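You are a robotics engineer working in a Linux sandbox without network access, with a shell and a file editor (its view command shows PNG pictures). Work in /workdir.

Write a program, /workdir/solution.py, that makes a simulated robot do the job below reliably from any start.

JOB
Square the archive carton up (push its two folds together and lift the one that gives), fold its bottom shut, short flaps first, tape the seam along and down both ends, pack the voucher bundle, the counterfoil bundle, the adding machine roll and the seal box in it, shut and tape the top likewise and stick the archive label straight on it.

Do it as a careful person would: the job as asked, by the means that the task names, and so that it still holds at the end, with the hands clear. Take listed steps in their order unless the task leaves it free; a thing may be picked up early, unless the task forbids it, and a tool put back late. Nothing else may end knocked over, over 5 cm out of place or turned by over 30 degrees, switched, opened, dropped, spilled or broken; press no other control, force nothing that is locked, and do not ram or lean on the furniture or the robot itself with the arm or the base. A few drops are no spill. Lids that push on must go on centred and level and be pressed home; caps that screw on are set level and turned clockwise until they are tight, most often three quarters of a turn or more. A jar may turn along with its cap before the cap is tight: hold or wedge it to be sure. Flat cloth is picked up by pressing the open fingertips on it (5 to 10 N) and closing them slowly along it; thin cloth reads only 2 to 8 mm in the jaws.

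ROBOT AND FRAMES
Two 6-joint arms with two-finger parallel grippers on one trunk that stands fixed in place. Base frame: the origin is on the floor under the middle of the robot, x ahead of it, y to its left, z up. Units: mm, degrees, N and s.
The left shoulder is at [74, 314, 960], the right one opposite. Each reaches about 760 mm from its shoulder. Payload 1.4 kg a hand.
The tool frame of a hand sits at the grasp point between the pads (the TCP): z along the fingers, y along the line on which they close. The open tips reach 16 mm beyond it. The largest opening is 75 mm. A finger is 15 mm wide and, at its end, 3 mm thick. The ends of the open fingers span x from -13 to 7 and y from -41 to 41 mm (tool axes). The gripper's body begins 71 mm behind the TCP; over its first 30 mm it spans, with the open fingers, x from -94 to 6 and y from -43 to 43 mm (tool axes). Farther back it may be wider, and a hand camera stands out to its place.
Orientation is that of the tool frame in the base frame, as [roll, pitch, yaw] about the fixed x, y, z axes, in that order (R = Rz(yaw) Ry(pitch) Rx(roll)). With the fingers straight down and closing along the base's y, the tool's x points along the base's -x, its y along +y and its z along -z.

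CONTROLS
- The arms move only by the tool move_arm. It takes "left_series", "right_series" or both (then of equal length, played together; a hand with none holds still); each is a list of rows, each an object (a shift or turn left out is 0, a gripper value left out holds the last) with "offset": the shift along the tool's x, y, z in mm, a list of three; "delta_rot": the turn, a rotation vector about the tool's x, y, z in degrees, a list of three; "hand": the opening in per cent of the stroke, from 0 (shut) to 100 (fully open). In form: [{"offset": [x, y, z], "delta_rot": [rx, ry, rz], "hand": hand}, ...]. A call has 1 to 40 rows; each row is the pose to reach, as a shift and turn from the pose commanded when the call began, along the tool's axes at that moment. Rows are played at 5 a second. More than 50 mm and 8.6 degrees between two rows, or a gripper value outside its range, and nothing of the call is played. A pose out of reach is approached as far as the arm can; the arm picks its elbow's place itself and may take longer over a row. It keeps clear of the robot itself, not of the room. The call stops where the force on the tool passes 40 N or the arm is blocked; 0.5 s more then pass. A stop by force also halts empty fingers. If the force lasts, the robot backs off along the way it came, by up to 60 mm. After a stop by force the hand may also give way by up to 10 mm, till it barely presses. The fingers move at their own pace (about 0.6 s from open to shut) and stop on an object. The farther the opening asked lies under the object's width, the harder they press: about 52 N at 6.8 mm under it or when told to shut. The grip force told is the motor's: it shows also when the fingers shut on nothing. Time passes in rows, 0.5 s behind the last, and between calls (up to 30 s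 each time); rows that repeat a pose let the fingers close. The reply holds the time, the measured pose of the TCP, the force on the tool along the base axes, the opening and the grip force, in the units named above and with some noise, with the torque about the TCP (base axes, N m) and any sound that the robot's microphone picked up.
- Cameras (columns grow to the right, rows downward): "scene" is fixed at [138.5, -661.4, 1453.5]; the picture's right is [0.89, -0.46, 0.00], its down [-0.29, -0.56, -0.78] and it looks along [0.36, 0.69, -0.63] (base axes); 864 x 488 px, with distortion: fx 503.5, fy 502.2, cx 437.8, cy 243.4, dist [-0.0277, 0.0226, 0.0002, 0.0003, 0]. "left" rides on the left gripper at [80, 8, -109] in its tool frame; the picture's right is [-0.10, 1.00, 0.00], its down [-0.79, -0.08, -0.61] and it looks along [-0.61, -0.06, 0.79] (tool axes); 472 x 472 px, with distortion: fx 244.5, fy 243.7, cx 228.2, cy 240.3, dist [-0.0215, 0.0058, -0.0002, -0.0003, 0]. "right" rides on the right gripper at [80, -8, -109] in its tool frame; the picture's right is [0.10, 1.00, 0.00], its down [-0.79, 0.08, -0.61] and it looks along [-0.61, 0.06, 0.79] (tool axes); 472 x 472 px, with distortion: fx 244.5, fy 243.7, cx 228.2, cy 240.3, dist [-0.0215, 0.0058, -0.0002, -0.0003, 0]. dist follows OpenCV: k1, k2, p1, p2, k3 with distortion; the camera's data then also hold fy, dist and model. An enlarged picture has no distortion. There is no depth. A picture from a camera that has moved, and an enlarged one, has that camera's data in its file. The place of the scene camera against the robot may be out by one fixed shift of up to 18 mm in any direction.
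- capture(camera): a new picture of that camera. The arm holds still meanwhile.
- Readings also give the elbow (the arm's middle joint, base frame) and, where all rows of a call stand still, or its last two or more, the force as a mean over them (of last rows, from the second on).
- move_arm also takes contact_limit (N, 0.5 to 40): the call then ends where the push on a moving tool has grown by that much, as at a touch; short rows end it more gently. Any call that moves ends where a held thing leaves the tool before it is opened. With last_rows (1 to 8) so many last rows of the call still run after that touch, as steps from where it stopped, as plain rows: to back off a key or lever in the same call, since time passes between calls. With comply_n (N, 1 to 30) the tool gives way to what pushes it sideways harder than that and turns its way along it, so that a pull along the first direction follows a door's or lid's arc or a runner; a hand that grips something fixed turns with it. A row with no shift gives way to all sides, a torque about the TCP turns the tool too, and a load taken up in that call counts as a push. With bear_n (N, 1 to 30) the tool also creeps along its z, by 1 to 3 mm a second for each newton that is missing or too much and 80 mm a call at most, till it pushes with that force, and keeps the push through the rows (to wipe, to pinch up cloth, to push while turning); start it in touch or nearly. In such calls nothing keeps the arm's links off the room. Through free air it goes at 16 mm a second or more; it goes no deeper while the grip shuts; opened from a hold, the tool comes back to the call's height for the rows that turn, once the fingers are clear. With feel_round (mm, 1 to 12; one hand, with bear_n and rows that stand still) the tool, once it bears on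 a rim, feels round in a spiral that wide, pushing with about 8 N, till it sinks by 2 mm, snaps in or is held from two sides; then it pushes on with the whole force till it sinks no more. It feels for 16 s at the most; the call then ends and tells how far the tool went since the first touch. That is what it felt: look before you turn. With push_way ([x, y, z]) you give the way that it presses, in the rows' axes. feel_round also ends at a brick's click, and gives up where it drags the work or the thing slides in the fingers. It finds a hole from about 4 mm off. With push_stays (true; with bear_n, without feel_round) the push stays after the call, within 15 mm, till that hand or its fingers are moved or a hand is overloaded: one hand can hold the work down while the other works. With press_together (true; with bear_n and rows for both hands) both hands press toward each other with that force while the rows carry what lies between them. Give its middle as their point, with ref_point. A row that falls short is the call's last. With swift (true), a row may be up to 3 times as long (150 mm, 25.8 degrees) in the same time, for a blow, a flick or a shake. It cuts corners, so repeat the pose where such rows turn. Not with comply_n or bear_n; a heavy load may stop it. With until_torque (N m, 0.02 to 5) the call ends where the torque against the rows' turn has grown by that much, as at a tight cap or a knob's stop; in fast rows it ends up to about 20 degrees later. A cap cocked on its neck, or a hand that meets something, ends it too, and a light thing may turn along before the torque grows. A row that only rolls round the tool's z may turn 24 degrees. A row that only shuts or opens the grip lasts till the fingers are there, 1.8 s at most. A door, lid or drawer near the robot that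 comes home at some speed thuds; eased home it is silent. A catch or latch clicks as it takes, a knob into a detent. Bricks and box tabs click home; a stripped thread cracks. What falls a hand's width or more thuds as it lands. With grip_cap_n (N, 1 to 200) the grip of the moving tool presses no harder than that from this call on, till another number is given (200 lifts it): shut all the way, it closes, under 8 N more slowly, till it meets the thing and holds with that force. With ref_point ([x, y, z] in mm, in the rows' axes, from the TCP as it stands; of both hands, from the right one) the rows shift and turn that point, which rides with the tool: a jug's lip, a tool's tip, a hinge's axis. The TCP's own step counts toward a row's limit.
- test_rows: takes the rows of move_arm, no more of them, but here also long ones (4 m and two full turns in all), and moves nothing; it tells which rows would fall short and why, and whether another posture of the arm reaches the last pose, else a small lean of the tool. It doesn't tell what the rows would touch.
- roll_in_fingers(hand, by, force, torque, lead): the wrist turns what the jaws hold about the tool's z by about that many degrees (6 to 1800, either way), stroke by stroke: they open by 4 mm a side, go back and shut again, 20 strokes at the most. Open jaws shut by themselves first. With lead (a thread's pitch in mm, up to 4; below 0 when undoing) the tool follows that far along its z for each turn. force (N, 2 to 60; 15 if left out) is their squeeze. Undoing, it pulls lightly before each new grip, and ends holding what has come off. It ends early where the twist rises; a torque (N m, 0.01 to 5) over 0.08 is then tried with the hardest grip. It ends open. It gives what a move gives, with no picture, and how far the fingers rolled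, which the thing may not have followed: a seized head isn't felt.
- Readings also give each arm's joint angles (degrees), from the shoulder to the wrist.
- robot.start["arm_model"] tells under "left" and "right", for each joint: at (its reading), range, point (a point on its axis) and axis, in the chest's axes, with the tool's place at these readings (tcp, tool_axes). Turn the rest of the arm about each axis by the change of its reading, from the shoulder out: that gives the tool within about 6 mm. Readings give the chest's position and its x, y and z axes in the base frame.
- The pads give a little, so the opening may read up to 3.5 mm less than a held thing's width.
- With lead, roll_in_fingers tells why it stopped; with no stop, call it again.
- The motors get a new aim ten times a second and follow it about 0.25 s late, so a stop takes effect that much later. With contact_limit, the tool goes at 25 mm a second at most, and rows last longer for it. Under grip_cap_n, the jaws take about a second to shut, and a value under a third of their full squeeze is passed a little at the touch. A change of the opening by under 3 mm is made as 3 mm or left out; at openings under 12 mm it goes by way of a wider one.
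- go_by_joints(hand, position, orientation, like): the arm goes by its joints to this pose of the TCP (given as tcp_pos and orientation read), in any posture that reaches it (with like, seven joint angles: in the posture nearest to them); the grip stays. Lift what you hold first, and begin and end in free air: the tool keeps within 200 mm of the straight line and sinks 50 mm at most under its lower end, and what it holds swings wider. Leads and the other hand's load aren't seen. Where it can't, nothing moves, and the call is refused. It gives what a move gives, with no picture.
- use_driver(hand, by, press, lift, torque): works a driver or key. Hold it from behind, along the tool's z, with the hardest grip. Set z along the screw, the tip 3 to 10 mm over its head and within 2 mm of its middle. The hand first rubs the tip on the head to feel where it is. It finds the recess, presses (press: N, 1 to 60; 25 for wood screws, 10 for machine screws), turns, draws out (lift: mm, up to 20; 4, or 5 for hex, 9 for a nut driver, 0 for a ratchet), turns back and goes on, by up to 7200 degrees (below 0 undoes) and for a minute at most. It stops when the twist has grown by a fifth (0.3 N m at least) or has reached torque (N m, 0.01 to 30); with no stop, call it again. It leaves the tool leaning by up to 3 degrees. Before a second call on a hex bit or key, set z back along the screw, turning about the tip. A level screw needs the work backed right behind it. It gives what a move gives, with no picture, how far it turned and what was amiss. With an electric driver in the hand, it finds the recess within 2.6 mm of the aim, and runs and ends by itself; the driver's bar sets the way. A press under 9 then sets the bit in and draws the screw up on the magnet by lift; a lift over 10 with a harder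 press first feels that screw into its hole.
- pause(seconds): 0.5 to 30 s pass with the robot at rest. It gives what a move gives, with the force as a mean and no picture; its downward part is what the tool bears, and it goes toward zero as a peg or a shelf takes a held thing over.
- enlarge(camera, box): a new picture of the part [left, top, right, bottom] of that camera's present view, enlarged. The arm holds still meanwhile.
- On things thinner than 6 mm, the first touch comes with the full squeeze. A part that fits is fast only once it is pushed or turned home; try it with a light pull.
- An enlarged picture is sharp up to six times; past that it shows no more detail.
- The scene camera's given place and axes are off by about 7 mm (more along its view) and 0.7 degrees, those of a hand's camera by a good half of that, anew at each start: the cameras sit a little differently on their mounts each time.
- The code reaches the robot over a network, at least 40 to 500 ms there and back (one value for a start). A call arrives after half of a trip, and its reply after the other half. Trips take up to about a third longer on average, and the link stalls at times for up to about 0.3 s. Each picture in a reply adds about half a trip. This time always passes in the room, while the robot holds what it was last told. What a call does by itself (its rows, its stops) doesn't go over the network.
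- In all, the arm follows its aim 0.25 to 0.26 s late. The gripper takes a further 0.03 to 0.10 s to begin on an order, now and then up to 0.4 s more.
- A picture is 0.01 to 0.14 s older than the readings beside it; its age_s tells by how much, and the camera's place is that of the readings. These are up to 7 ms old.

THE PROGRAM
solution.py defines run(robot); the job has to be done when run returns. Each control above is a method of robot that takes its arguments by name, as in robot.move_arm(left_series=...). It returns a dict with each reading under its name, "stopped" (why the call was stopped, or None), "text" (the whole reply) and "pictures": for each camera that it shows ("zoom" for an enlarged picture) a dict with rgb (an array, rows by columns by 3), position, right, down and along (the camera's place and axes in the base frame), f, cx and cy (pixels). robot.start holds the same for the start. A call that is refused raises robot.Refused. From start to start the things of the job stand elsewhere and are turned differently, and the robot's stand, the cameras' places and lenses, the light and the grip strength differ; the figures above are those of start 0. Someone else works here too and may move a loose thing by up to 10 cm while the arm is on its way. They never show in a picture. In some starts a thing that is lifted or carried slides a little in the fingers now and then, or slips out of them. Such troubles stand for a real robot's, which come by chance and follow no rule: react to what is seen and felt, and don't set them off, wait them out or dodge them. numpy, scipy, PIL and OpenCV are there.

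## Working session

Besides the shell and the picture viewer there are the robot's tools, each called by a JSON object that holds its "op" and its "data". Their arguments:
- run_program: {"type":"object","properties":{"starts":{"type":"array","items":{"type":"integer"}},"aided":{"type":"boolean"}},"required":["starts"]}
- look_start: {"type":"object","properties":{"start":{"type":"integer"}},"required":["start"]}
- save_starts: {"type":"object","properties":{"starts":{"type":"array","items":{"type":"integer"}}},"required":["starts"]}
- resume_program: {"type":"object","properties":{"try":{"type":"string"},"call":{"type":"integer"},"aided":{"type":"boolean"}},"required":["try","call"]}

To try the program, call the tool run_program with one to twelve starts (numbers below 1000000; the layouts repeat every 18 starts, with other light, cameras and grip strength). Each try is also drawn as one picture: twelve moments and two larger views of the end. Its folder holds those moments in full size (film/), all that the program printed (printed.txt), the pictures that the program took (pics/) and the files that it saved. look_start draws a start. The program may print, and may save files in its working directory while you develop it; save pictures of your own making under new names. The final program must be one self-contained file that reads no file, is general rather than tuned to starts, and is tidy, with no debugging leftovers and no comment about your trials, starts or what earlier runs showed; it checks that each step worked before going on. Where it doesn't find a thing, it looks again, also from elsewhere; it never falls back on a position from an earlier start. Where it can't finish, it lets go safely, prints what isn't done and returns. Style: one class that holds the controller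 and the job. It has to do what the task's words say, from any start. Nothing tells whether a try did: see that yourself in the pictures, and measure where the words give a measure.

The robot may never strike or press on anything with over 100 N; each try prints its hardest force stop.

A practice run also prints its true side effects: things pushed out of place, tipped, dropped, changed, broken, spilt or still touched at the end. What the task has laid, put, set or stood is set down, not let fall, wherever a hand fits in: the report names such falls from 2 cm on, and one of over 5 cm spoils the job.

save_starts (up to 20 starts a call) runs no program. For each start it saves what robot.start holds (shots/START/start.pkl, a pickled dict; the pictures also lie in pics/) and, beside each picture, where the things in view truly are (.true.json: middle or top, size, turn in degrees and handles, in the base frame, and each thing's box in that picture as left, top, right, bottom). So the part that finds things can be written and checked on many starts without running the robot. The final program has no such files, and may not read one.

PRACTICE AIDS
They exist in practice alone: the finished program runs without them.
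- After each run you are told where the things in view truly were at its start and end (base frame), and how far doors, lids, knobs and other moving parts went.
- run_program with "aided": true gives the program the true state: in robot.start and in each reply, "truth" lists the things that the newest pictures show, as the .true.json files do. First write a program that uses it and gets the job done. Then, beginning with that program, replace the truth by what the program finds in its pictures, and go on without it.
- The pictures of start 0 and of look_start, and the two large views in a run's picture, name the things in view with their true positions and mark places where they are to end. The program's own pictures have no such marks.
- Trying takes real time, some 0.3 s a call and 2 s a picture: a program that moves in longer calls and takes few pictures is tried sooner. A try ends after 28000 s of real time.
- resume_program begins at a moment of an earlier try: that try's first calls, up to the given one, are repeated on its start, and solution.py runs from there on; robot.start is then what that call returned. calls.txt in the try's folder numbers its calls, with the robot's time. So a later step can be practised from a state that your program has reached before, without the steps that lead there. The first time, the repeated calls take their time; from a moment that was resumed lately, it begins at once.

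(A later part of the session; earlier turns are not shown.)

```bash
cd /workdir; ls; wc -l src/*.py; cat src/g_tape.py
```

```text
all_scenes.png
dev
pics
runs
sheet.png
shots
solution.py
src
src_084
src_085
src_091
src_094
src_096
src_097
start0
  192 src/a_head.py
  101 src/a_shapes.py
  420 src/b_motion.py
  113 src/c_calibration.py
  156 src/d_sight.py
  209 src/e_erect.py
  204 src/f_fold.py
  209 src/g_tape.py
    3 src/z_tail.py
 1607 total

    # ------------------------------------------------------------------ taping and labelling

    def gun_in_hand(self, before):
        """The gun's pose in the tool frame, by how the hand's camera sees its roll; it may turn and slide there."""
        shot, tool = self.capture('right'), self.where('right')
        fits = [self.locate([shot], GUN_SHAPE[:2], tool @ pose(rot(y=turn)) @ before, 9, 0) for turn in range(-20, 7)]
        gun, score = max(fits, key=lambda fit: fit[1])
        return inverse(tool) @ gun if score > .3 else before

    def take_gun(self):
        """Lift the gun by its handle. One that has slipped out and lies close to the feeder is slid home first."""
        arm, to_tool = self.arms['right'], inverse(GUN_GRASP)
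        for slid in (False, True):
            tool = self.hover('gun', 'right', 25, lambda p: p @ GUN_GRASP, 42, 75)
            home = self.places.get('gun home', self.places['gun'])
            shift = (home @ GUN_GRASP - tool)[:3, 3]
            if slid or shift[0] < 6:
                break
            self.slide('gun', 'right', (-125, 58, 24), shift, 8)
        self.grasp('gun', 'right', tool, [22])
        self.places.update({'gun': home, 'gun home': home, 'gun in hand': self.gun_in_hand(to_tool)})
        arm.load = Load('gun', np.c_[apply(to_tool, GUN_BALLS[:, :3]), GUN_BALLS[:, 3]], 3.9,
                        apply(to_tool, (-125, 45, 0)), to_tool[:3, 3], home @ GUN_GRASP)
        self.move(right=[shifted(tool, z=40), turned(shifted(tool, -10, 0, 130), (0, -25, 0))], speed=100)

    def lay_tape(self):
        """Roll the tape up the right end, along the seam and down the left end, while the left hand holds the flaps."""
        lid = self.places['carton'] @ frame(z=LID)
        axes, wall, top, end, grasp = lid[:3, :3], 1, 2, 122, GUN_GRASP

        def gun(y, z, lean):
            return lid @ pose(rot(x=-lean) @ facing((-1, 0, 0), (0, 0, -1)), (0, y, z)) @ grasp

        def roll(y, z, lean, push=(0, 0), on=None, firm=True):
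            if firm:
                self.firm('right', None if on is None else axes[:, on])
            self.move(right=gun(y, z, lean), speed=40, spin=20, least=3, push={'right': axes @ (0, *push)})
            return (inverse(lid) @ self.where('right') @ inverse(grasp))[1:3, 3]

        def straddle(z):
            return lid @ pose(leaning(-90, 32), (0, 65, z), (2, 0, 14))

        def aside(z):
            return lid @ pose(leaning(-152, 48, -75), (58, 40, z), TIP)

        self.travel(right=gun(-165, -18, -8))
        self.travel(straddle(75), opening={'left': 60})
        self.move(straddle(32), speed=60, push={'left': (0, 0, -3)})
        self.move(straddle(2), speed=40, push={'left': (0, 0, -15)})

        grasp = grasp @ self.places['gun in hand'] @ inverse(self.gun_in_hand(self.places['gun in hand']))
        self.arms['right'].load = self.arms['right'].load._replace(rest=self.places['gun'] @ grasp)
        roll(-end - 18, -46, -8)
        roll(-end - 10, -46, -8)
        roll(-end, -46, -8, (1.5, 0))
        lid = lid @ frame(y=np.clip(roll(-end, -45, -8, (5.5, 0), wall)[0] + end, -10, 10))
        for z in (-32, -19, -6):
            roll(-end, z, -8, (5.5, 0), wall)
        roll(-end, -4, -8, (.5, 0), firm=False)
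        roll(-end - 2, 18, -4, firm=False)
        roll(-105.5, 19, 0)
        roll(-104.5, 12.5, 0, (0, -1.5))
        roll(-103.5, 12.5, 0, (0, -7), top)
        for y in (-72, -42, -12):
            roll(y, 12.5, 0, (1, -7), top)

        self.move([shifted(self.goal('left'), *axes @ (20, 20, 30)), aside(25)], push=FREE, opening=SHUT)
        self.move(aside(1), speed=50, push={'left': (0, 0, -2)})
        self.press({'left': (0, 0, -15)})
        for y, lean in ((18, 3), (48, 8), (76, 18), (88, 32), (95, 47), (101, 47), (105.5, 47)):
            roll(y, 12.5, lean, (0, -7), top)
        roll(107.5, 12.5, 47, (0, -1), firm=False)
        for out in (0, 6, 12, 18):
            if roll(end + out, -8, 47, (0, -.5), firm=False)[1] < -4.5:
                break
        roll(end + 2, -10, 47, (-2, 0), firm=False)
        for z, lean in ((-11, 47), (-23, 49), (-35, 52), (-46, 52)):
            roll(end + 2, z, lean, (-6, 0), wall)
        roll(end + 2, -46, 38, (-3, 0), wall)
        roll(end + 4, -46, 30, (-1, 0), wall)
        roll(end + 30, -30, 30, firm=False)
        roll(end + 40, 70, 25)
        self.move([aside(16), shifted(aside(70), y=40)], push=FREE)

    def tape_marks(self):
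        """For each of the latest views, how much spots of the seam differ from the card beside them; nan if unseen."""
        carton, across = self.places['carton'], np.linspace(-12, 12, 5)

        def mark(shot, spot, normal):
            rows = [apply(carton, spot + np.outer(across + x, (1, 0, 0))) for x in (0, -50, 50)]
            pixels = project(shot, rows).astype(np.float32)
            rgb, free = (cv2.remap(image, pixels, None, cv2.INTER_LINEAR) for image in (shot.rgb, shot.free))
            if not free.all() or unit(shot.pose[:3, 3] - rows[0][2]) @ carton[:3, :3] @ normal < .2:
                return np.nan
            seam, *sides = np.log(np.median(rgb + 1., axis=1))
            return abs(seam - np.mean(sides, axis=0)).max()

        return [[mark(shot, (0, y + shift, LID), (0, 0, 1)) for y in np.linspace(-97, 97, 6)]
                + [mark(shot, (0, side * 113, LID - 29 + shift), (0, side, 0)) for side in (-1, 1)]
                for shot in self.latest for shift in (-5, 5)]

    def tape(self, bottom):
        """Turn the carton so that both hands reach the seam, tape it, and check the tape from two sides."""
        def covered(marks):
            return not (np.fmax.reduce(marks) < .15).any()

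        shapes = tube_shape(TAPED, bottom), tube_shape(FOLDED, bottom)
        for _ in range(4):
            self.swivel(59)
            self.persist(self.take_gun)
            self.attempt(self.lay_tape)
            self.persist(self.put_back, 'right')
            self.find('carton', [(shape, self.places['carton']) for shape in shapes])
            marks = self.tape_marks()
            if covered(marks):
                self.shapes['carton'] = shapes[0]
                self.swivel(0)
                if covered(marks + self.tape_marks()):
                    return
        raise RuntimeError('the tape does not cover the seam')

    def tape_bottom(self):
        self.tape(OPEN)

    def tape_top(self):
        self.tape(TAPED)

    def laying(self, y, z):
        """The pose that holds the label's near end at (y, z) from its seat, with the label hanging toward the left."""
        label = pose(rot(z=90) @ rot(y=40), (0, y, z), (-57, 0, 0))
        return self.places['carton'] @ LABEL_SEAT @ label @ inverse(self.places['label in hand'])

    def take_label(self, depth):
        """Lift the label's free end, pinch it, bring it over the carton and see how it hangs in the fingers."""
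        def pinch(p, swing):
            return p @ pose(leaning(0, 45, 90) @ rot(y=swing), (depth - 55, 0, -2), (0, 0, 4))

        swing = self.best((0, 8, -8, 16, -16, 24, -24), lambda swing: self.strain(
            'right', [backed(pinch(self.places['label'], swing), back) for back in (35, 0)], -99))
        self.hover('label', 'right', 10, lambda p: pinch(p, swing), 22, 50)
        tool = pinch(self.locate(self.latest[:1], LABEL_SHAPE, self.places['label'], 16, 3, 14)[0], swing)
        self.move(right=[backed(tool, 35), tool], speed=50)
        self.firm('right')
        self.move(right=[tool, shifted(tool, 4, 0, 15), shifted(tool, 10, 0, 29)], speed=30, least=2)
        self.grip('right', 0)
        del self.obstacles['label']
        self.move(right=[shifted(tool, 14, 0, 70), shifted(tool, 14, 0, 130)], speed=50)
        held = inverse(pinch(frame(), swing)) @ pose(rot(y=55), (depth - 55, 0, -2), (depth - 58, 0, 0))
        self.places['label in hand'] = held
        for attempt in range(3):
            view = self.viewpoints(['left'], apply(self.places['carton'] @ LABEL_SEAT, (0, 0, 40)), 260, attempt)
            self.travel(view['left'], self.laying(-30, 110), {'left': 0})
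            label, score = self.locate([self.capture('left')], LABEL_SHAPE, self.where('right') @ held, 20, 25)
            if score > .55:
                self.places['label in hand'] = inverse(self.where('right')) @ label
                return
        raise RuntimeError('the label is not in the fingers')

    def stick_label(self):
        """Lay the label beside the seam from its free end on, and press it down."""
        seat = self.places['carton'] @ LABEL_SEAT

        def dab(*places):
            for y in places:
                above, on = (seat @ pose(leaning(-80, 28), (0, y, z), TIP) for z in (14, 0))
                self.move([shifted(self.goal('left'), z=14), above, on], speed=60, push=FREE)
                self.press({'left': (0, 0, -7)})

        if not any(self.attempt(self.take_label, depth) for depth in (0, 4, -3, 7)):
            raise RuntimeError('the label does not come off the feeder')
        for way in (((-31, 100),), ((-31, 88),), ((-31, 74), (-39, 58), (-48, 38), (-54, 22), (-56, 15))):
            self.firm('right')
            self.move(right=[self.laying(*at) for at in way], speed=30)
        self.move(right=self.laying(-56, 17), push={'right': (0, 0, -.1)})
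        self.travel(seat @ pose(leaning(-80, 28), (0, 46, 30), TIP))
        dab(46, 24, 2)
        self.grip('right', 11)
        self.move(right=self.laying(-86, 24), speed=20, push=FREE)
        self.move(right=self.laying(-125, 75), speed=80)
        dab(-22, -44)
        self.move(shifted(self.goal('left'), z=40), speed=60, push=FREE)
        aim = seat @ frame(z=2, yaw=90)
        self.find('label', [(LABEL_SHAPE, aim)], HANDS, 20)
        if (apart(aim, self.places['label']) > (25, 7)).any():
            raise RuntimeError('the label does not sit straight')

    # ------------------------------------------------------------------ the job

    def steps(self):
        return (('look round', self.look_round), ('square the carton up', self.square_up),
                ('stand it on its top', self.stand_tube), ('fold its bottom shut', self.fold_bottom),
                ('tape its bottom', self.tape_bottom), ('turn it over', self.turn_over), ('pack the goods', self.pack),
                ('fold its top shut', self.fold_top), ('tape its top', self.tape_top),
                ('stick the label on', self.stick_label))

    def run(self):
        steps = self.steps()
        for i, (name, step) in enumerate(steps):
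            try:
                step()
            except (RuntimeError, self.robot.Refused) as trouble:
                print(f'Could not {name}: {trouble}. Not done:', ', '.join(name for name, _ in steps[i:]))
                self.let_go()
                break
        for hand in HANDS:
            self.attempt(self.put_back, hand)
        any(self.attempt(self.travel, PARKED, PARKED) for _ in range(2))
```

```bash
cd /workdir; cat src/f_fold.py
```

```text
    # ------------------------------------------------------------------ folding and packing

    def on_short_flap(self, hand, angle, tilt):
        """The pose of a fingertip on a short flap that is folded so far, and the push that holds it there."""
        carton, side = self.places['carton'], SIDE[hand]
        outward = vec(0, side * cos(angle), sin(angle))
        place = vec(-2, side * (111.5 - 58 * sin(angle)), 41.7 + 58 * cos(angle)) + 2.5 * outward
        lean = np.interp(angle, (100, 150), (38, 14))
        tool = pose(facing((tilt, -side * sin(lean), -cos(lean)), (0, side, 0)), place,
                    (np.interp(angle, (60, 100), (0, 5)), 0, 14))
        return carton @ tool, carton[:3, :3] @ outward * -np.interp(angle, (0, 40, 100, 120), (1.5, 6.4, 6.4, 3.5))

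    def fold_short_flaps(self, over):
        """Fold both short flaps; the hands named bend theirs far over, so that it stays down, and let go."""
        def on(hand, angle):
            return self.on_short_flap(hand, angle, .03) if hand in over else self.on_short_flap(hand, .97 * angle, .12)

        def fold(hands, angles, **options):
            for first, last in zip(angles, angles[1:]):
                self.move(**{hand: [on(hand, angle)[0] for angle in np.linspace(first, last, 4)[1:]] for hand in hands},
                          speed=50, push={hand: on(hand, last)[1] for hand in hands}, **options)

        def away(hand, angle, y, z):
            return shifted(on(hand, angle)[0], *self.places['carton'][:3, :3] @ (0, SIDE[hand] * y, z))

        self.approach(both(lambda hand: [away(hand, 0, y, 0) for y in (30, 0)]))
        fold(HANDS, (0, 20, 45, 70, 92))
        fold(over, (92, 122, 142))
        fold(over, (142, 160), hold=10)
        self.move(**{hand: [away(hand, angle, 0, 0) for angle in (140, 120, 100, 80, 55)] + [away(hand, 55, 50, 55)]
                     for hand in over}, speed=100, push=FREE)

    def on_long_flap(self, hand, angle):
        """The pose of a finger whose slanting back rides on a long flap's edge, and its push: left on the near one."""
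        side, late = SIDE[hand], max(0, angle - 50) / 40
        tip = 76 * vec(sin(min(angle, 50)), cos(min(angle, 50))) - ((26, 15) if hand == 'left' else (22, 18))
        tip += (vec(55, 2) - tip) * late
        rotation = (facing((0, -sin(50), -cos(50)), (-1, 0, 0)) if hand == 'left' else
                    rot(y=np.interp(angle, (40, 75), (-35, -5))) @ facing((0, sin(50), -cos(50)), (0, -1, 0)))
        push = (side * np.interp(angle, (0, 20, 50, 90), (2, 3, 3, 0)), 0,
                -np.interp(angle, (0, 20, 50, 70, 90), (2, 5.5, 4.5, 5.5, 8.5)))
        place = (side * (tip[0] - 76), side * (15 * late - 9) - 5, 45.7 + tip[1])
        return self.places['carton'] @ pose(rotation, place, TIP), self.places['carton'][:3, :3] @ push

    def plough(self, hands, angles):
        """Fold these hands' long flaps through the angles."""
        if angles[0] == 0:
            self.approach({hand: [shifted(self.on_long_flap(hand, 0)[0], -10 * SIDE[hand], 0, 22),
                                  self.on_long_flap(hand, 0)[0]] for hand in hands})
        for first, last in zip(angles, angles[1:]):
            self.move(**{hand: [self.on_long_flap(hand, a)[0] for a in ((first + last) / 2, last)] for hand in hands},
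                      speed=50, push={hand: self.on_long_flap(hand, last)[1] for hand in hands})
            for _ in range(2):
                if max(map(self.held_up, hands)) > 15:
                    self.call('pause', seconds=3)
            if max(map(self.held_up, hands)) > 24:
                raise RuntimeError('a long flap does not give')

    def fold_long_flaps(self):
        self.plough([hand for hand in HANDS if not self.arms[hand].push.any()], (0, 15, 32, 50))
        self.plough(HANDS, (50, 68, 80, 90))
        self.call('pause', seconds=3)
        self.move(**both(lambda hand: [self.on_long_flap(hand, angle)[0] for angle in (70, 50, 35)]
                         + [shifted(self.on_long_flap(hand, 35)[0], 0, 60 * SIDE[hand], 40)]), speed=100, push=FREE)

    def fold_end(self, fold_short, bottom):
        """Fold the upper end, short flaps first, and go on from what is seen till all four are down."""
        shapes, shape = [tube_shape(top, bottom) for top in (FOLDED, HALF_FOLDED, OPEN)], 2
        for _ in range(4):
            pressed = (shape == 0 or self.attempt(fold_short)) and self.attempt(self.fold_long_flaps)
            shape = self.find('carton', [(each, self.places['carton']) for each in shapes])
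            if pressed and shape == 0:
                return
        raise RuntimeError('the flaps do not stay down')

    def fold_bottom(self):
        def fold_short():
            self.fold_short_flaps(HANDS)
            self.find_carton(shape=tube_shape(HALF_FOLDED))

        self.fold_end(fold_short, OPEN)

    def fold_top(self):
        """The goods leave room to bend only the right short flap over, so the far long flap traps the left one."""
        def fold_short():
            self.fold_short_flaps(['right'])
            self.press({'left': self.arms['left'].push + (2.5, 0, 0)})
            self.plough(['right'], (0, 15, 32, 50))
            self.move([shifted(self.goal('left'), 0, y, z) for y, z in ((5, 15), (30, 70))], push=FREE)

        self.fold_end(fold_short, TAPED)

    def hover(self, name, hand, turn, grasp, opening, height=65):
        """Go above a thing and look again till it is seen to lie there; returns the pose that takes it."""
        before = None
        for _ in range(5):
            place = self.places[name]
            tool = grasp(place)
            self.travel(opening={hand: opening}, **{hand: backed(tool, height)})
            if before is not None and (apart(before, tool) < (12, 15)).all():
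                return tool
            before = tool
            self.find(name, [(self.shapes[name], place)], [hand], turn,
                      [self.capture(hand)] + self.enlarge(place[:3, 3], 300))
        raise RuntimeError(f'the {name} does not stay in its place')

    def grasp(self, name, hand, tool, widths, cap=200):
        """Go down to a thing that has one of these widths, and grip it."""
        self.move(**{hand: backed(tool, 45)}, speed=80)
        for back in (32, 0, 0):
            self.firm(hand)
            self.move(**{hand: backed(tool, back)}, speed=60, least=2)
            if self.held_up(hand) > 14:
                raise RuntimeError(f'the fingers landed on the {name}')
        if abs(self.grip(hand, 0, cap) - vec(*widths) + .5).min() > 5:
            raise RuntimeError(f'the fingers missed the {name}')
        del self.obstacles[name]

    def put_back(self, hand):
        """Set what the hand holds down where it was taken."""
        arm, load = self.arms[hand], self.arms[hand].load
        if not load.name:
            return
        self.travel(**{hand: turned(shifted(load.rest, -10, 0, 130), (0, -25, 0))})
        self.move(**{hand: [shifted(load.rest, z=up) for up in (40, 20)]}, speed=100)
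        for up in (12, -1):
            self.firm(hand)
            self.move(**{hand: shifted(load.rest, z=up)}, speed=30)
        arm.load = load._replace(weight=0)
        self.move(**{hand: load.rest}, least=3)
        self.grip(hand, arm.opening + 20)
        arm.load = NO_LOAD
        self.places.pop(load.name + ' home', None)
        self.add_obstacle(load.name, self.places[load.name], corners(self.shapes[load.name]))
        self.move(**{hand: backed(load.rest, 75)})

    def slide(self, name, hand, point, shift, force):
        """Shift a thing under a fingertip that presses on this point of it."""
        finger = pose(leaning(0, 35), apply(self.places[name], point), TIP)
        way, down = shift / (np.linalg.norm(shift) + 1), vec(0, 0, -force)
        self.approach({hand: [shifted(finger, z=up) for up in (40, 0)]})
        self.press({hand: down})
        self.move(**{hand: shifted(finger, *shift + 8 * way)}, speed=30, push={hand: down + way * force / 2}, hold=2)
        self.press(FREE)
        self.move(**{hand: shifted(self.goal(hand), z=40)}, speed=80)
        self.places[name] = shifted(self.places[name], *shift)

    def take_good(self, name):
        """Lift a good by its sides, with the left hand as upright as it can be; a long one is held off its middle."""
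        length, width, height = GOODS[name][0]
        off, opening, turn = (length - width) / 4.5, min(75, width + 20), 90 * (length != width)

        def grasp(p):
            p = p if turn else frame(*p[:3, 3], 90)
            wrists = [self.posture('left', p @ frame(yaw=yaw) @ pose(np.diag([1., -1, -1]), (-off, 0, height - 3)))
                      for yaw in (0, 180)]
            tool = self.true_pose('left', min(wrists, key=lambda item: item[1].sum() + abs(item[0][5]) / 20)[0])
            lowest = apply(tool, [(0, side * opening / 2, 16) for side in (-1, 1)])[:, 2].min()
            return shifted(tool, z=max(0, p[2, 3] + 1 - lowest))

        tool = self.hover(name, 'left', turn, grasp, opening)
        if abs(tool[2, 1]) > sin(9):
            self.slide(name, 'left', (0, 0, height), vec(-18, 0, 0), 4)
            tool = self.hover(name, 'left', turn, grasp, opening)
        self.grasp(name, 'left', tool, (width, height), 18)
        balls = vec(*[(off + end * (length - width) / 2, 0, height / 2, width * .6) for end in (-1, 1)])
        self.arms['left'].load = NO_LOAD._replace(name=name, balls=balls, weight=1, rest=tool)
        self.move(backed(tool, 65), speed=100)

    def stow(self, name, doubt):
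        """Set the good that the left hand holds down in the carton, which has moved if it is seen off by over doubt."""
        (_, width, height), (x, y, floor, lean), carton = GOODS[name][0], BERTHS[name], self.places['carton']
        low = floor + height + 4 + width / 2 * sin(abs(lean)) + DESK - UPRIGHT

        def inside(up):
            return carton @ pose(rot(y=-lean) @ rot(z=90) @ np.diag([1., -1, -1]),
                                 (x - min(up, 80) * sin(lean) / cos(lean), y, low + up))

        self.find('carton', [(self.shapes['carton'], carton)], ['right'])
        if (apart(carton, self.places['carton']) > doubt).any():
            carton = self.places['carton']
        self.places['carton'] = carton
        self.travel(inside(190 - floor))
        for way in ((160 - floor,), (110, 70, 40, 14), (0,)):
            self.firm('left')
            self.move([inside(up) for up in way], speed=100 if way[-1] else 35)
            if self.held_up('left') > 15:
                raise RuntimeError(f'the {name} does not go down')
        self.grip('left', self.arms['left'].opening + 9)
        self.release('left')
        self.move([inside(up) for up in (25, 70, 110, 160 - floor)], speed=150)

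    def pack_good(self, name):
        if self.arms['left'].load.name:
            self.stow(name, (0, 0))
        elif not (abs(apply(inverse(self.places['carton']), self.places[name][:3, 3]))[:2] < (70, 105)).all():
            self.take_good(name)
            self.stow(name, (24, 7))
        self.find_carton()

    def pack(self):
        for name in GOODS:
            self.persist(self.pack_good, name)
```

```bash
cd /workdir; cat src/a_head.py src/a_shapes.py
```

```text
"""Erect, pack, tape and label the archive carton with two soft arms.

Units are mm, degrees and N. A pose is a 4 x 4 matrix in the base frame. The carton's frame
is level and lies at its middle, with y along its length.
"""
import itertools
from collections import namedtuple
from contextlib import suppress
from types import SimpleNamespace

import cv2
import numpy as np
from scipy.ndimage import map_coordinates
from scipy.spatial.distance import cdist
from scipy.spatial.transform import Rotation

HANDS = ('left', 'right')
SIDE = {'left': 1, 'right': -1}
OTHER = {'left': 'right', 'right': 'left'}
SHUT = dict.fromkeys(HANDS, 0)
FREE = dict.fromkeys(HANDS, (0, 0, 0))
TIP = (0, 0, 14)

# Arm: degrees per N m that the servos give and that the links bend unseen by the readings; the gears' play.
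GIVE = np.degrees(1 / np.array([80, 80, 80, 12, 10.5, 10]))
FLEX = np.array([0, .055, .05, .3, .5, 0])
PLAY = np.array([0, 0, 0, .18, .14, 0])
# The arm is unsteady with its elbow straighter than this.
LEAST_ELBOW = 32
POSTURES = ([0, 40, 90, 0, 90, 0], [0, 40, 90, 0, 90, 90], [0, 40, 90, 0, 90, -90],
            [0, 60, 60, -40, 30, 0], [0, 60, 60, -40, 150, 0])
PARKED = np.array([-15., 10, 100, 65, 90, 0])
# Postures from which either arm sees the desk.
SURVEY = ([41, -14, 87, 79, 117, 90], [-42, 39, 85, 84, 28, 90], [-53, 19, 109, 81, 27, 58],
          [64, -18, 131, 76, 154, -42], [-7, 9, 148, -65, 55, -53], [-54, -23, 104, 68, 26, -90],
          [-20, 20, 103, 79, 35, -111], [5, 20, 95, 62, 90, 0])
# Balls (x, y, z, radius) that fill a finger and the gripper's body, in the tool frame.
FINGER = np.array([[2, 0, 11, 4], [0, 0, -2, 7], [-2, 0, -18, 9], [-20, 0, -16, 7], [-4, 0, -38, 11],
                   [-26, 0, -38, 11], [-46, 0, -38, 9], [-70, 0, -54, 11]], float)
PALM = np.array([[x, y, -77, 17] for x in (-77, -43, -9) for y in (-28, 0, 28)]
                + [[-44, 0, z, 30] for z in (-110, -140, -170)] + [[-44, y, -108, 12] for y in (-38, 38)]
                + [[84, 0, -116, 20], [55, 0, -116, 10], [30, 0, -118, 10], [5, 0, -120, 10]], float)
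# What a hand holds, in the tool frame: balls that fill it, its weight and where that acts, and its working point.
# It was taken at the pose rest.
Load = namedtuple('Load', 'name balls weight middle contact rest')
NO_LOAD = Load(None, np.zeros((0, 4)), 0, (0, 0, 0), (0, 0, 12), None)

DESK, BOARD = 750, 762
# Heights of the carton's middle: lying, standing on its open flaps, and standing on its shut bottom.
LYING, ON_FLAPS, UPRIGHT = DESK + 77, DESK + 121.3, DESK + 47.3
LID = 47.3
# An end of the carton: how far its (short, long) flaps are folded.
OPEN, HALF_FOLDED, FOLDED, TAPED = (0, 0), (90, 0), (90, 50), (90, 90)
# Colours as parts of the leaflet's white.
WHITE, TAN, TAPE, RED = (1.15, 1.19, 1.24), (.86, .74, .57), (.86, .6, .26), (.9, .31, .28)
GOODS = {'voucher bundle': ((112, 50, 28), (1.08, .78, .45)), 'counterfoil bundle': ((96, 44, 24), (.72, .86, 1.02)),
         'adding machine roll': ((53, 53, 38), WHITE), 'seal box': ((70, 40, 30), (.48, .77, .55))}
# Where the hand sets them down in the carton (x, y, height over its floor), and how it leans there.
BERTHS = dict(zip(GOODS, ((33, -4, 0, 10), (-25, -4, 0, -6), (31, 2, 28, 8), (-25, -3, 24, -5))))


def vec(*values):
    return np.array(values, float)


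def unit(v):
    v = np.asarray(v, float)
    return v / np.linalg.norm(v, axis=-1, keepdims=True)


def cross(a, b):
    return vec(a[1] * b[2] - a[2] * b[1], a[2] * b[0] - a[0] * b[2], a[0] * b[1] - a[1] * b[0])


def sin(degrees):
    return np.sin(np.radians(degrees))


def cos(degrees):
    return np.cos(np.radians(degrees))


def rot(x=0., y=0., z=0.):
    """The rotation matrix of a rotation vector."""
    return cv2.Rodrigues(np.radians(vec(x, y, z)))[0]


def rotvec(matrix):
    v = vec(matrix[2, 1] - matrix[1, 2], matrix[0, 2] - matrix[2, 0], matrix[1, 0] - matrix[0, 1]) / 2
    sine, cosine = np.linalg.norm(v), (np.trace(matrix) - 1) / 2
    if cosine < -.99:
        return Rotation.from_matrix(matrix).as_rotvec(degrees=True)
    return np.degrees(v * (np.arctan2(sine, cosine) / sine if sine > 1e-12 else 1))


def pose(rotation, position=(0, 0, 0), point=None):
    """The pose with this rotation whose own point (else its origin) lies at position."""
    result = np.eye(4)
    result[:3, :3], result[:3, 3] = rotation, position
    if point is not None:
        result[:3, 3] -= rotation @ vec(*point)
    return result


def frame(x=0., y=0., z=0., yaw=0.):
    return pose(rot(z=yaw), (x, y, z))


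def nudge(six):
    return pose(rot(*six[:3]), six[3:6])


def inverse(p):
    return pose(p[:3, :3].T, -p[:3, 3] @ p[:3, :3])


def apply(p, points):
    return np.asarray(points, float) @ p[:3, :3].T + p[:3, 3]


def yaw_of(p):
    return np.degrees(np.arctan2(p[1, 0], p[0, 0]))


def shifted(p, x=0., y=0., z=0.):
    return frame(x, y, z) @ p


def backed(p, distance):
    """A tool pose drawn back along its fingers."""
    return p @ frame(z=-distance)


def turned(p, vector):
    """A pose turned about its own origin by a rotation vector in base axes."""
    return pose(rot(*vector) @ p[:3, :3], p[:3, 3])


def blend(a, b, t):
    turn = rot(*rotvec(a[:3, :3].T @ b[:3, :3]) * t)
    return pose(a[:3, :3] @ turn, a[:3, 3] * (1 - t) + b[:3, 3] * t)


def apart(a, b):
    """The distance and the angle between two poses."""
    return vec(np.linalg.norm(a[:3, 3] - b[:3, 3]), np.linalg.norm(rotvec(a[:3, :3].T @ b[:3, :3])))


def facing(z, x):
    """The rotation with this z axis whose x axis is as near to x as can be."""
    z, x = unit(z), vec(*x)
    x = unit(x - z * (x @ z))
    return np.c_[x, cross(z, x), z]


def leaning(heading, lean, roll=0.):
    """Fingers that point down and, by the angle lean, toward heading; unrolled, the camera is below."""
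    return rot(z=heading) @ rot(y=-lean) @ np.diag([-1., 1, -1]) @ rot(z=roll)


def both(function):
    return {hand: function(hand) for hand in HANDS}


def project(shot, points):
    """The pixels at which a picture shows points."""
    local = (np.asarray(points, float) - shot.pose[:3, 3]) @ shot.pose[:3, :3]
    depth = np.maximum(local[..., 2], 1e-3)
    x, y = np.clip(local[..., 0] / depth, -3, 3), np.clip(local[..., 1] / depth, -3, 3)
    k1, k2, p1, p2 = shot.dist[:4]
    r = x * x + y * y
    gain = 1 + k1 * r + k2 * r * r
    return np.stack([shot.lens[0, 2] + shot.lens[0, 0] * (x * gain + 2 * p1 * x * y + p2 * (r + 2 * x * x)),
                     shot.lens[1, 2] + shot.lens[1, 1] * (y * gain + p1 * (r + 2 * y * y) + 2 * p2 * x * y)], -1)


def rectify(shot, image, plane, size, step):
    """An image of a picture as it looks on the xy plane of a pose, at step mm a pixel."""
    u, v = np.meshgrid(np.arange(0, size[0], step), np.arange(0, size[1], step))
    pixels = project(shot, apply(plane, np.stack([u, v, 0 * u], -1))).astype(np.float32)
    return cv2.remap(image, pixels[..., 0], pixels[..., 1], cv2.INTER_LINEAR)


def least_squares(errors, x, prior, sigma, scale, rounds):
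    """Robust Gauss-Newton fit of errors(x), drawn toward a prior; also the errors that are left."""
    x, sigma = np.array(x, float), np.asarray(sigma, float)
    for _ in range(rounds):
        error = errors(x)
        slope = np.array([(errors(x + step) - error) / 1e-3 for step in 1e-3 * np.eye(len(x))])
        weighted = slope / (1 + (error / scale) ** 2)
        x -= np.linalg.solve(weighted @ slope.T + np.diag(sigma ** -2.), weighted @ error + (x - prior) / sigma ** 2)
    return x, errors(x)


def slab(x, y, z):
    """A level rectangle over these ranges of x and y."""
    return vec((x[0], y[0], z), (x[1], y[0], z), (x[1], y[1], z), (x[0], y[1], z))


def upright(x, half_width, low, high):
    """An upright rectangle that faces along x."""
    return vec((x, -half_width, low), (x, half_width, low), (x, half_width, high), (x, -half_width, high))


def disc(x, y, z, radius):
    angles = np.arange(0, 360, 22.5)
    return np.c_[x + radius * cos(angles), y + radius * sin(angles), 0 * angles + z]


def prism(top, height, colour):
    """The faces of a solid, each with its colour; only the top's is known."""
    bottom = top - (0, 0, height)
    return [(top, colour)] + [(vec(top[i - 1], top[i], bottom[i], bottom[i - 1]), None) for i in range(len(top))]


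def good_shape(size, colour):
    x, y, z = size
    return prism(disc(0, 0, z, x / 2) if x == y else slab((-x / 2, x / 2), (-y / 2, y / 2), z), z, colour)


def tube_shape(top=OPEN, bottom=OPEN):
    """The carton about its middle, with its (short, long) flaps folded by so many degrees at either end."""
    faces = []
    for yaw, half_width, out, hinge, kind in ((0, 113, 78, 45, 1), (90, 78, 113, 42, 0),
                                              (180, 113, 78, 45, 1), (270, 78, 113, 42, 0)):
        high, low = (LID if end == TAPED else hinge + 76 * (end[kind] == 0) for end in (top, bottom))
        parts = [(upright(out, half_width, -low, high), TAN)]
        for up, end in ((1, top), (-1, bottom)):
            angle, edge = end[kind], vec(0, half_width - 4, 0)
            root = vec(out - 1.5 * sin(angle), 0, up * (hinge + 2 * sin(angle)))
            tip = root + 76 * vec(-sin(angle), 0, up * cos(angle))
            if end != TAPED:
                parts += [(vec(root - edge, root + edge, tip + edge, tip - edge), TAN)] * (angle > 0)
            elif kind:
                parts += [(slab((24, out), (-113, 113), up * LID), TAN)]
            else:
                parts += [(upright(out, 24, -up * 10, up * LID), TAPE)]
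                parts += [(slab((-out, out), (-24, 24), up * LID), TAPE)] * (yaw == 90)
        faces += [(part @ rot(z=yaw).T, colour) for part, colour in parts]
    return faces


def placed(shape, p):
    return [(apply(p, face), colour) for face, colour in shape]


def corners(shape):
    return np.vstack([face for face, _ in shape])


def lying(shape):
    """A shape laid down with its top toward the robot."""
    return placed(shape, pose(rot(y=-90)))


# The leaflet leans back, about here, behind the place of work.
LEAFLET = pose(facing((-cos(31), 0, sin(31)), (0, -1, 0)), (735, -80, 883))
LEAFLET_SHAPE = [(slab((-210, 210), (-151, 151), 0), (1, 1, 1))]
FLAT_SHAPE = [(slab(x, y, z), TAN) for x, y, z in (
    ((-45, 45), (-260, -40), 12), ((-121, -45), (-258, -42), 12), ((45, 121), (-258, -42), 12),
    ((-42, 42), (-40, 110), 9), ((-118, -42), (-38, 108), 9), ((42, 118), (-38, 108), 9),
    ((-121, 121), (-108, 108), 2), ((-118, 118), (-258, -112), 3))]
LABEL_SHAPE = [(slab((-57, 57), (-38, 38), 0), WHITE)]
# The leaflet shows the label on one of the long flaps.
LABEL_SEAT = frame(37, 0, LID)
GUN_SHAPE = [(disc(-105.5, 58.5, 24, 36.5), RED), (disc(-105.5, 58.5, 23.5, 54), None),
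             *prism(slab((-291, -170), (21, 41), 14), 30, RED)]
GUN_BALLS = vec((0, 0, -12, 16), (0, 0, 12, 16), (-12, 24, 0, 14), (-105, 57, 0, 54), (-240, 32, 0, 22),
                (-280, 32, 0, 25), (-50, 20, 0, 26))
GUN_GRASP = pose(facing((0, 0, -1), (1, 0, 0)), (-193, 32, 4))
FINGER_EDGES = np.vstack([np.linspace(vec(*a) * (1, side, 1), vec(*b) * (1, side, 1), 40) for side in (1, -1)
                          for a, b in (((7, 3, 15), (7, 20, -60)), ((-2, 3, 14), (-57, 12, -40)))])


def samples(shape, eye, spacing):
    """Points that the eye sees on the shape's edges, with their directions, and on its faces, with their colours."""
    edges, spots = [], []
    for face, colour in shape:
        for a, b in zip(face, np.roll(face, 1, axis=0)):
            count = max(1, round(np.linalg.norm(b - a) / spacing))
            edges += [[*a + (b - a) * (i + .5) / count, *unit(b - a)] for i in range(count)]
        if colour is not None:
            spots += [[*face.mean(0) + part * (corner - face.mean(0)), *colour]
                      for corner in face[::len(face) // 4] for part in (.45, .8)]
    points = np.array(edges + spots)
    seen, sights = np.ones(len(points), bool), points[:, :3] - eye
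    for face, _ in shape:
        normal = unit(cross(face[1] - face[0], face[2] - face[1]))
        depth = (face[0] - eye) @ normal / (sights @ normal + 1e-9)
        inward = unit(np.cross(normal, np.roll(face, -1, axis=0) - face))
        inside = ((eye + sights * depth[:, None]) @ inward.T - (face * inward).sum(1)).min(1) > 0
        seen &= ~(inside & ((1 - depth) * abs(sights @ normal) > 1.8))
    return points[:len(edges)][seen[:len(edges)]], points[len(edges):][seen[len(edges):]]
```

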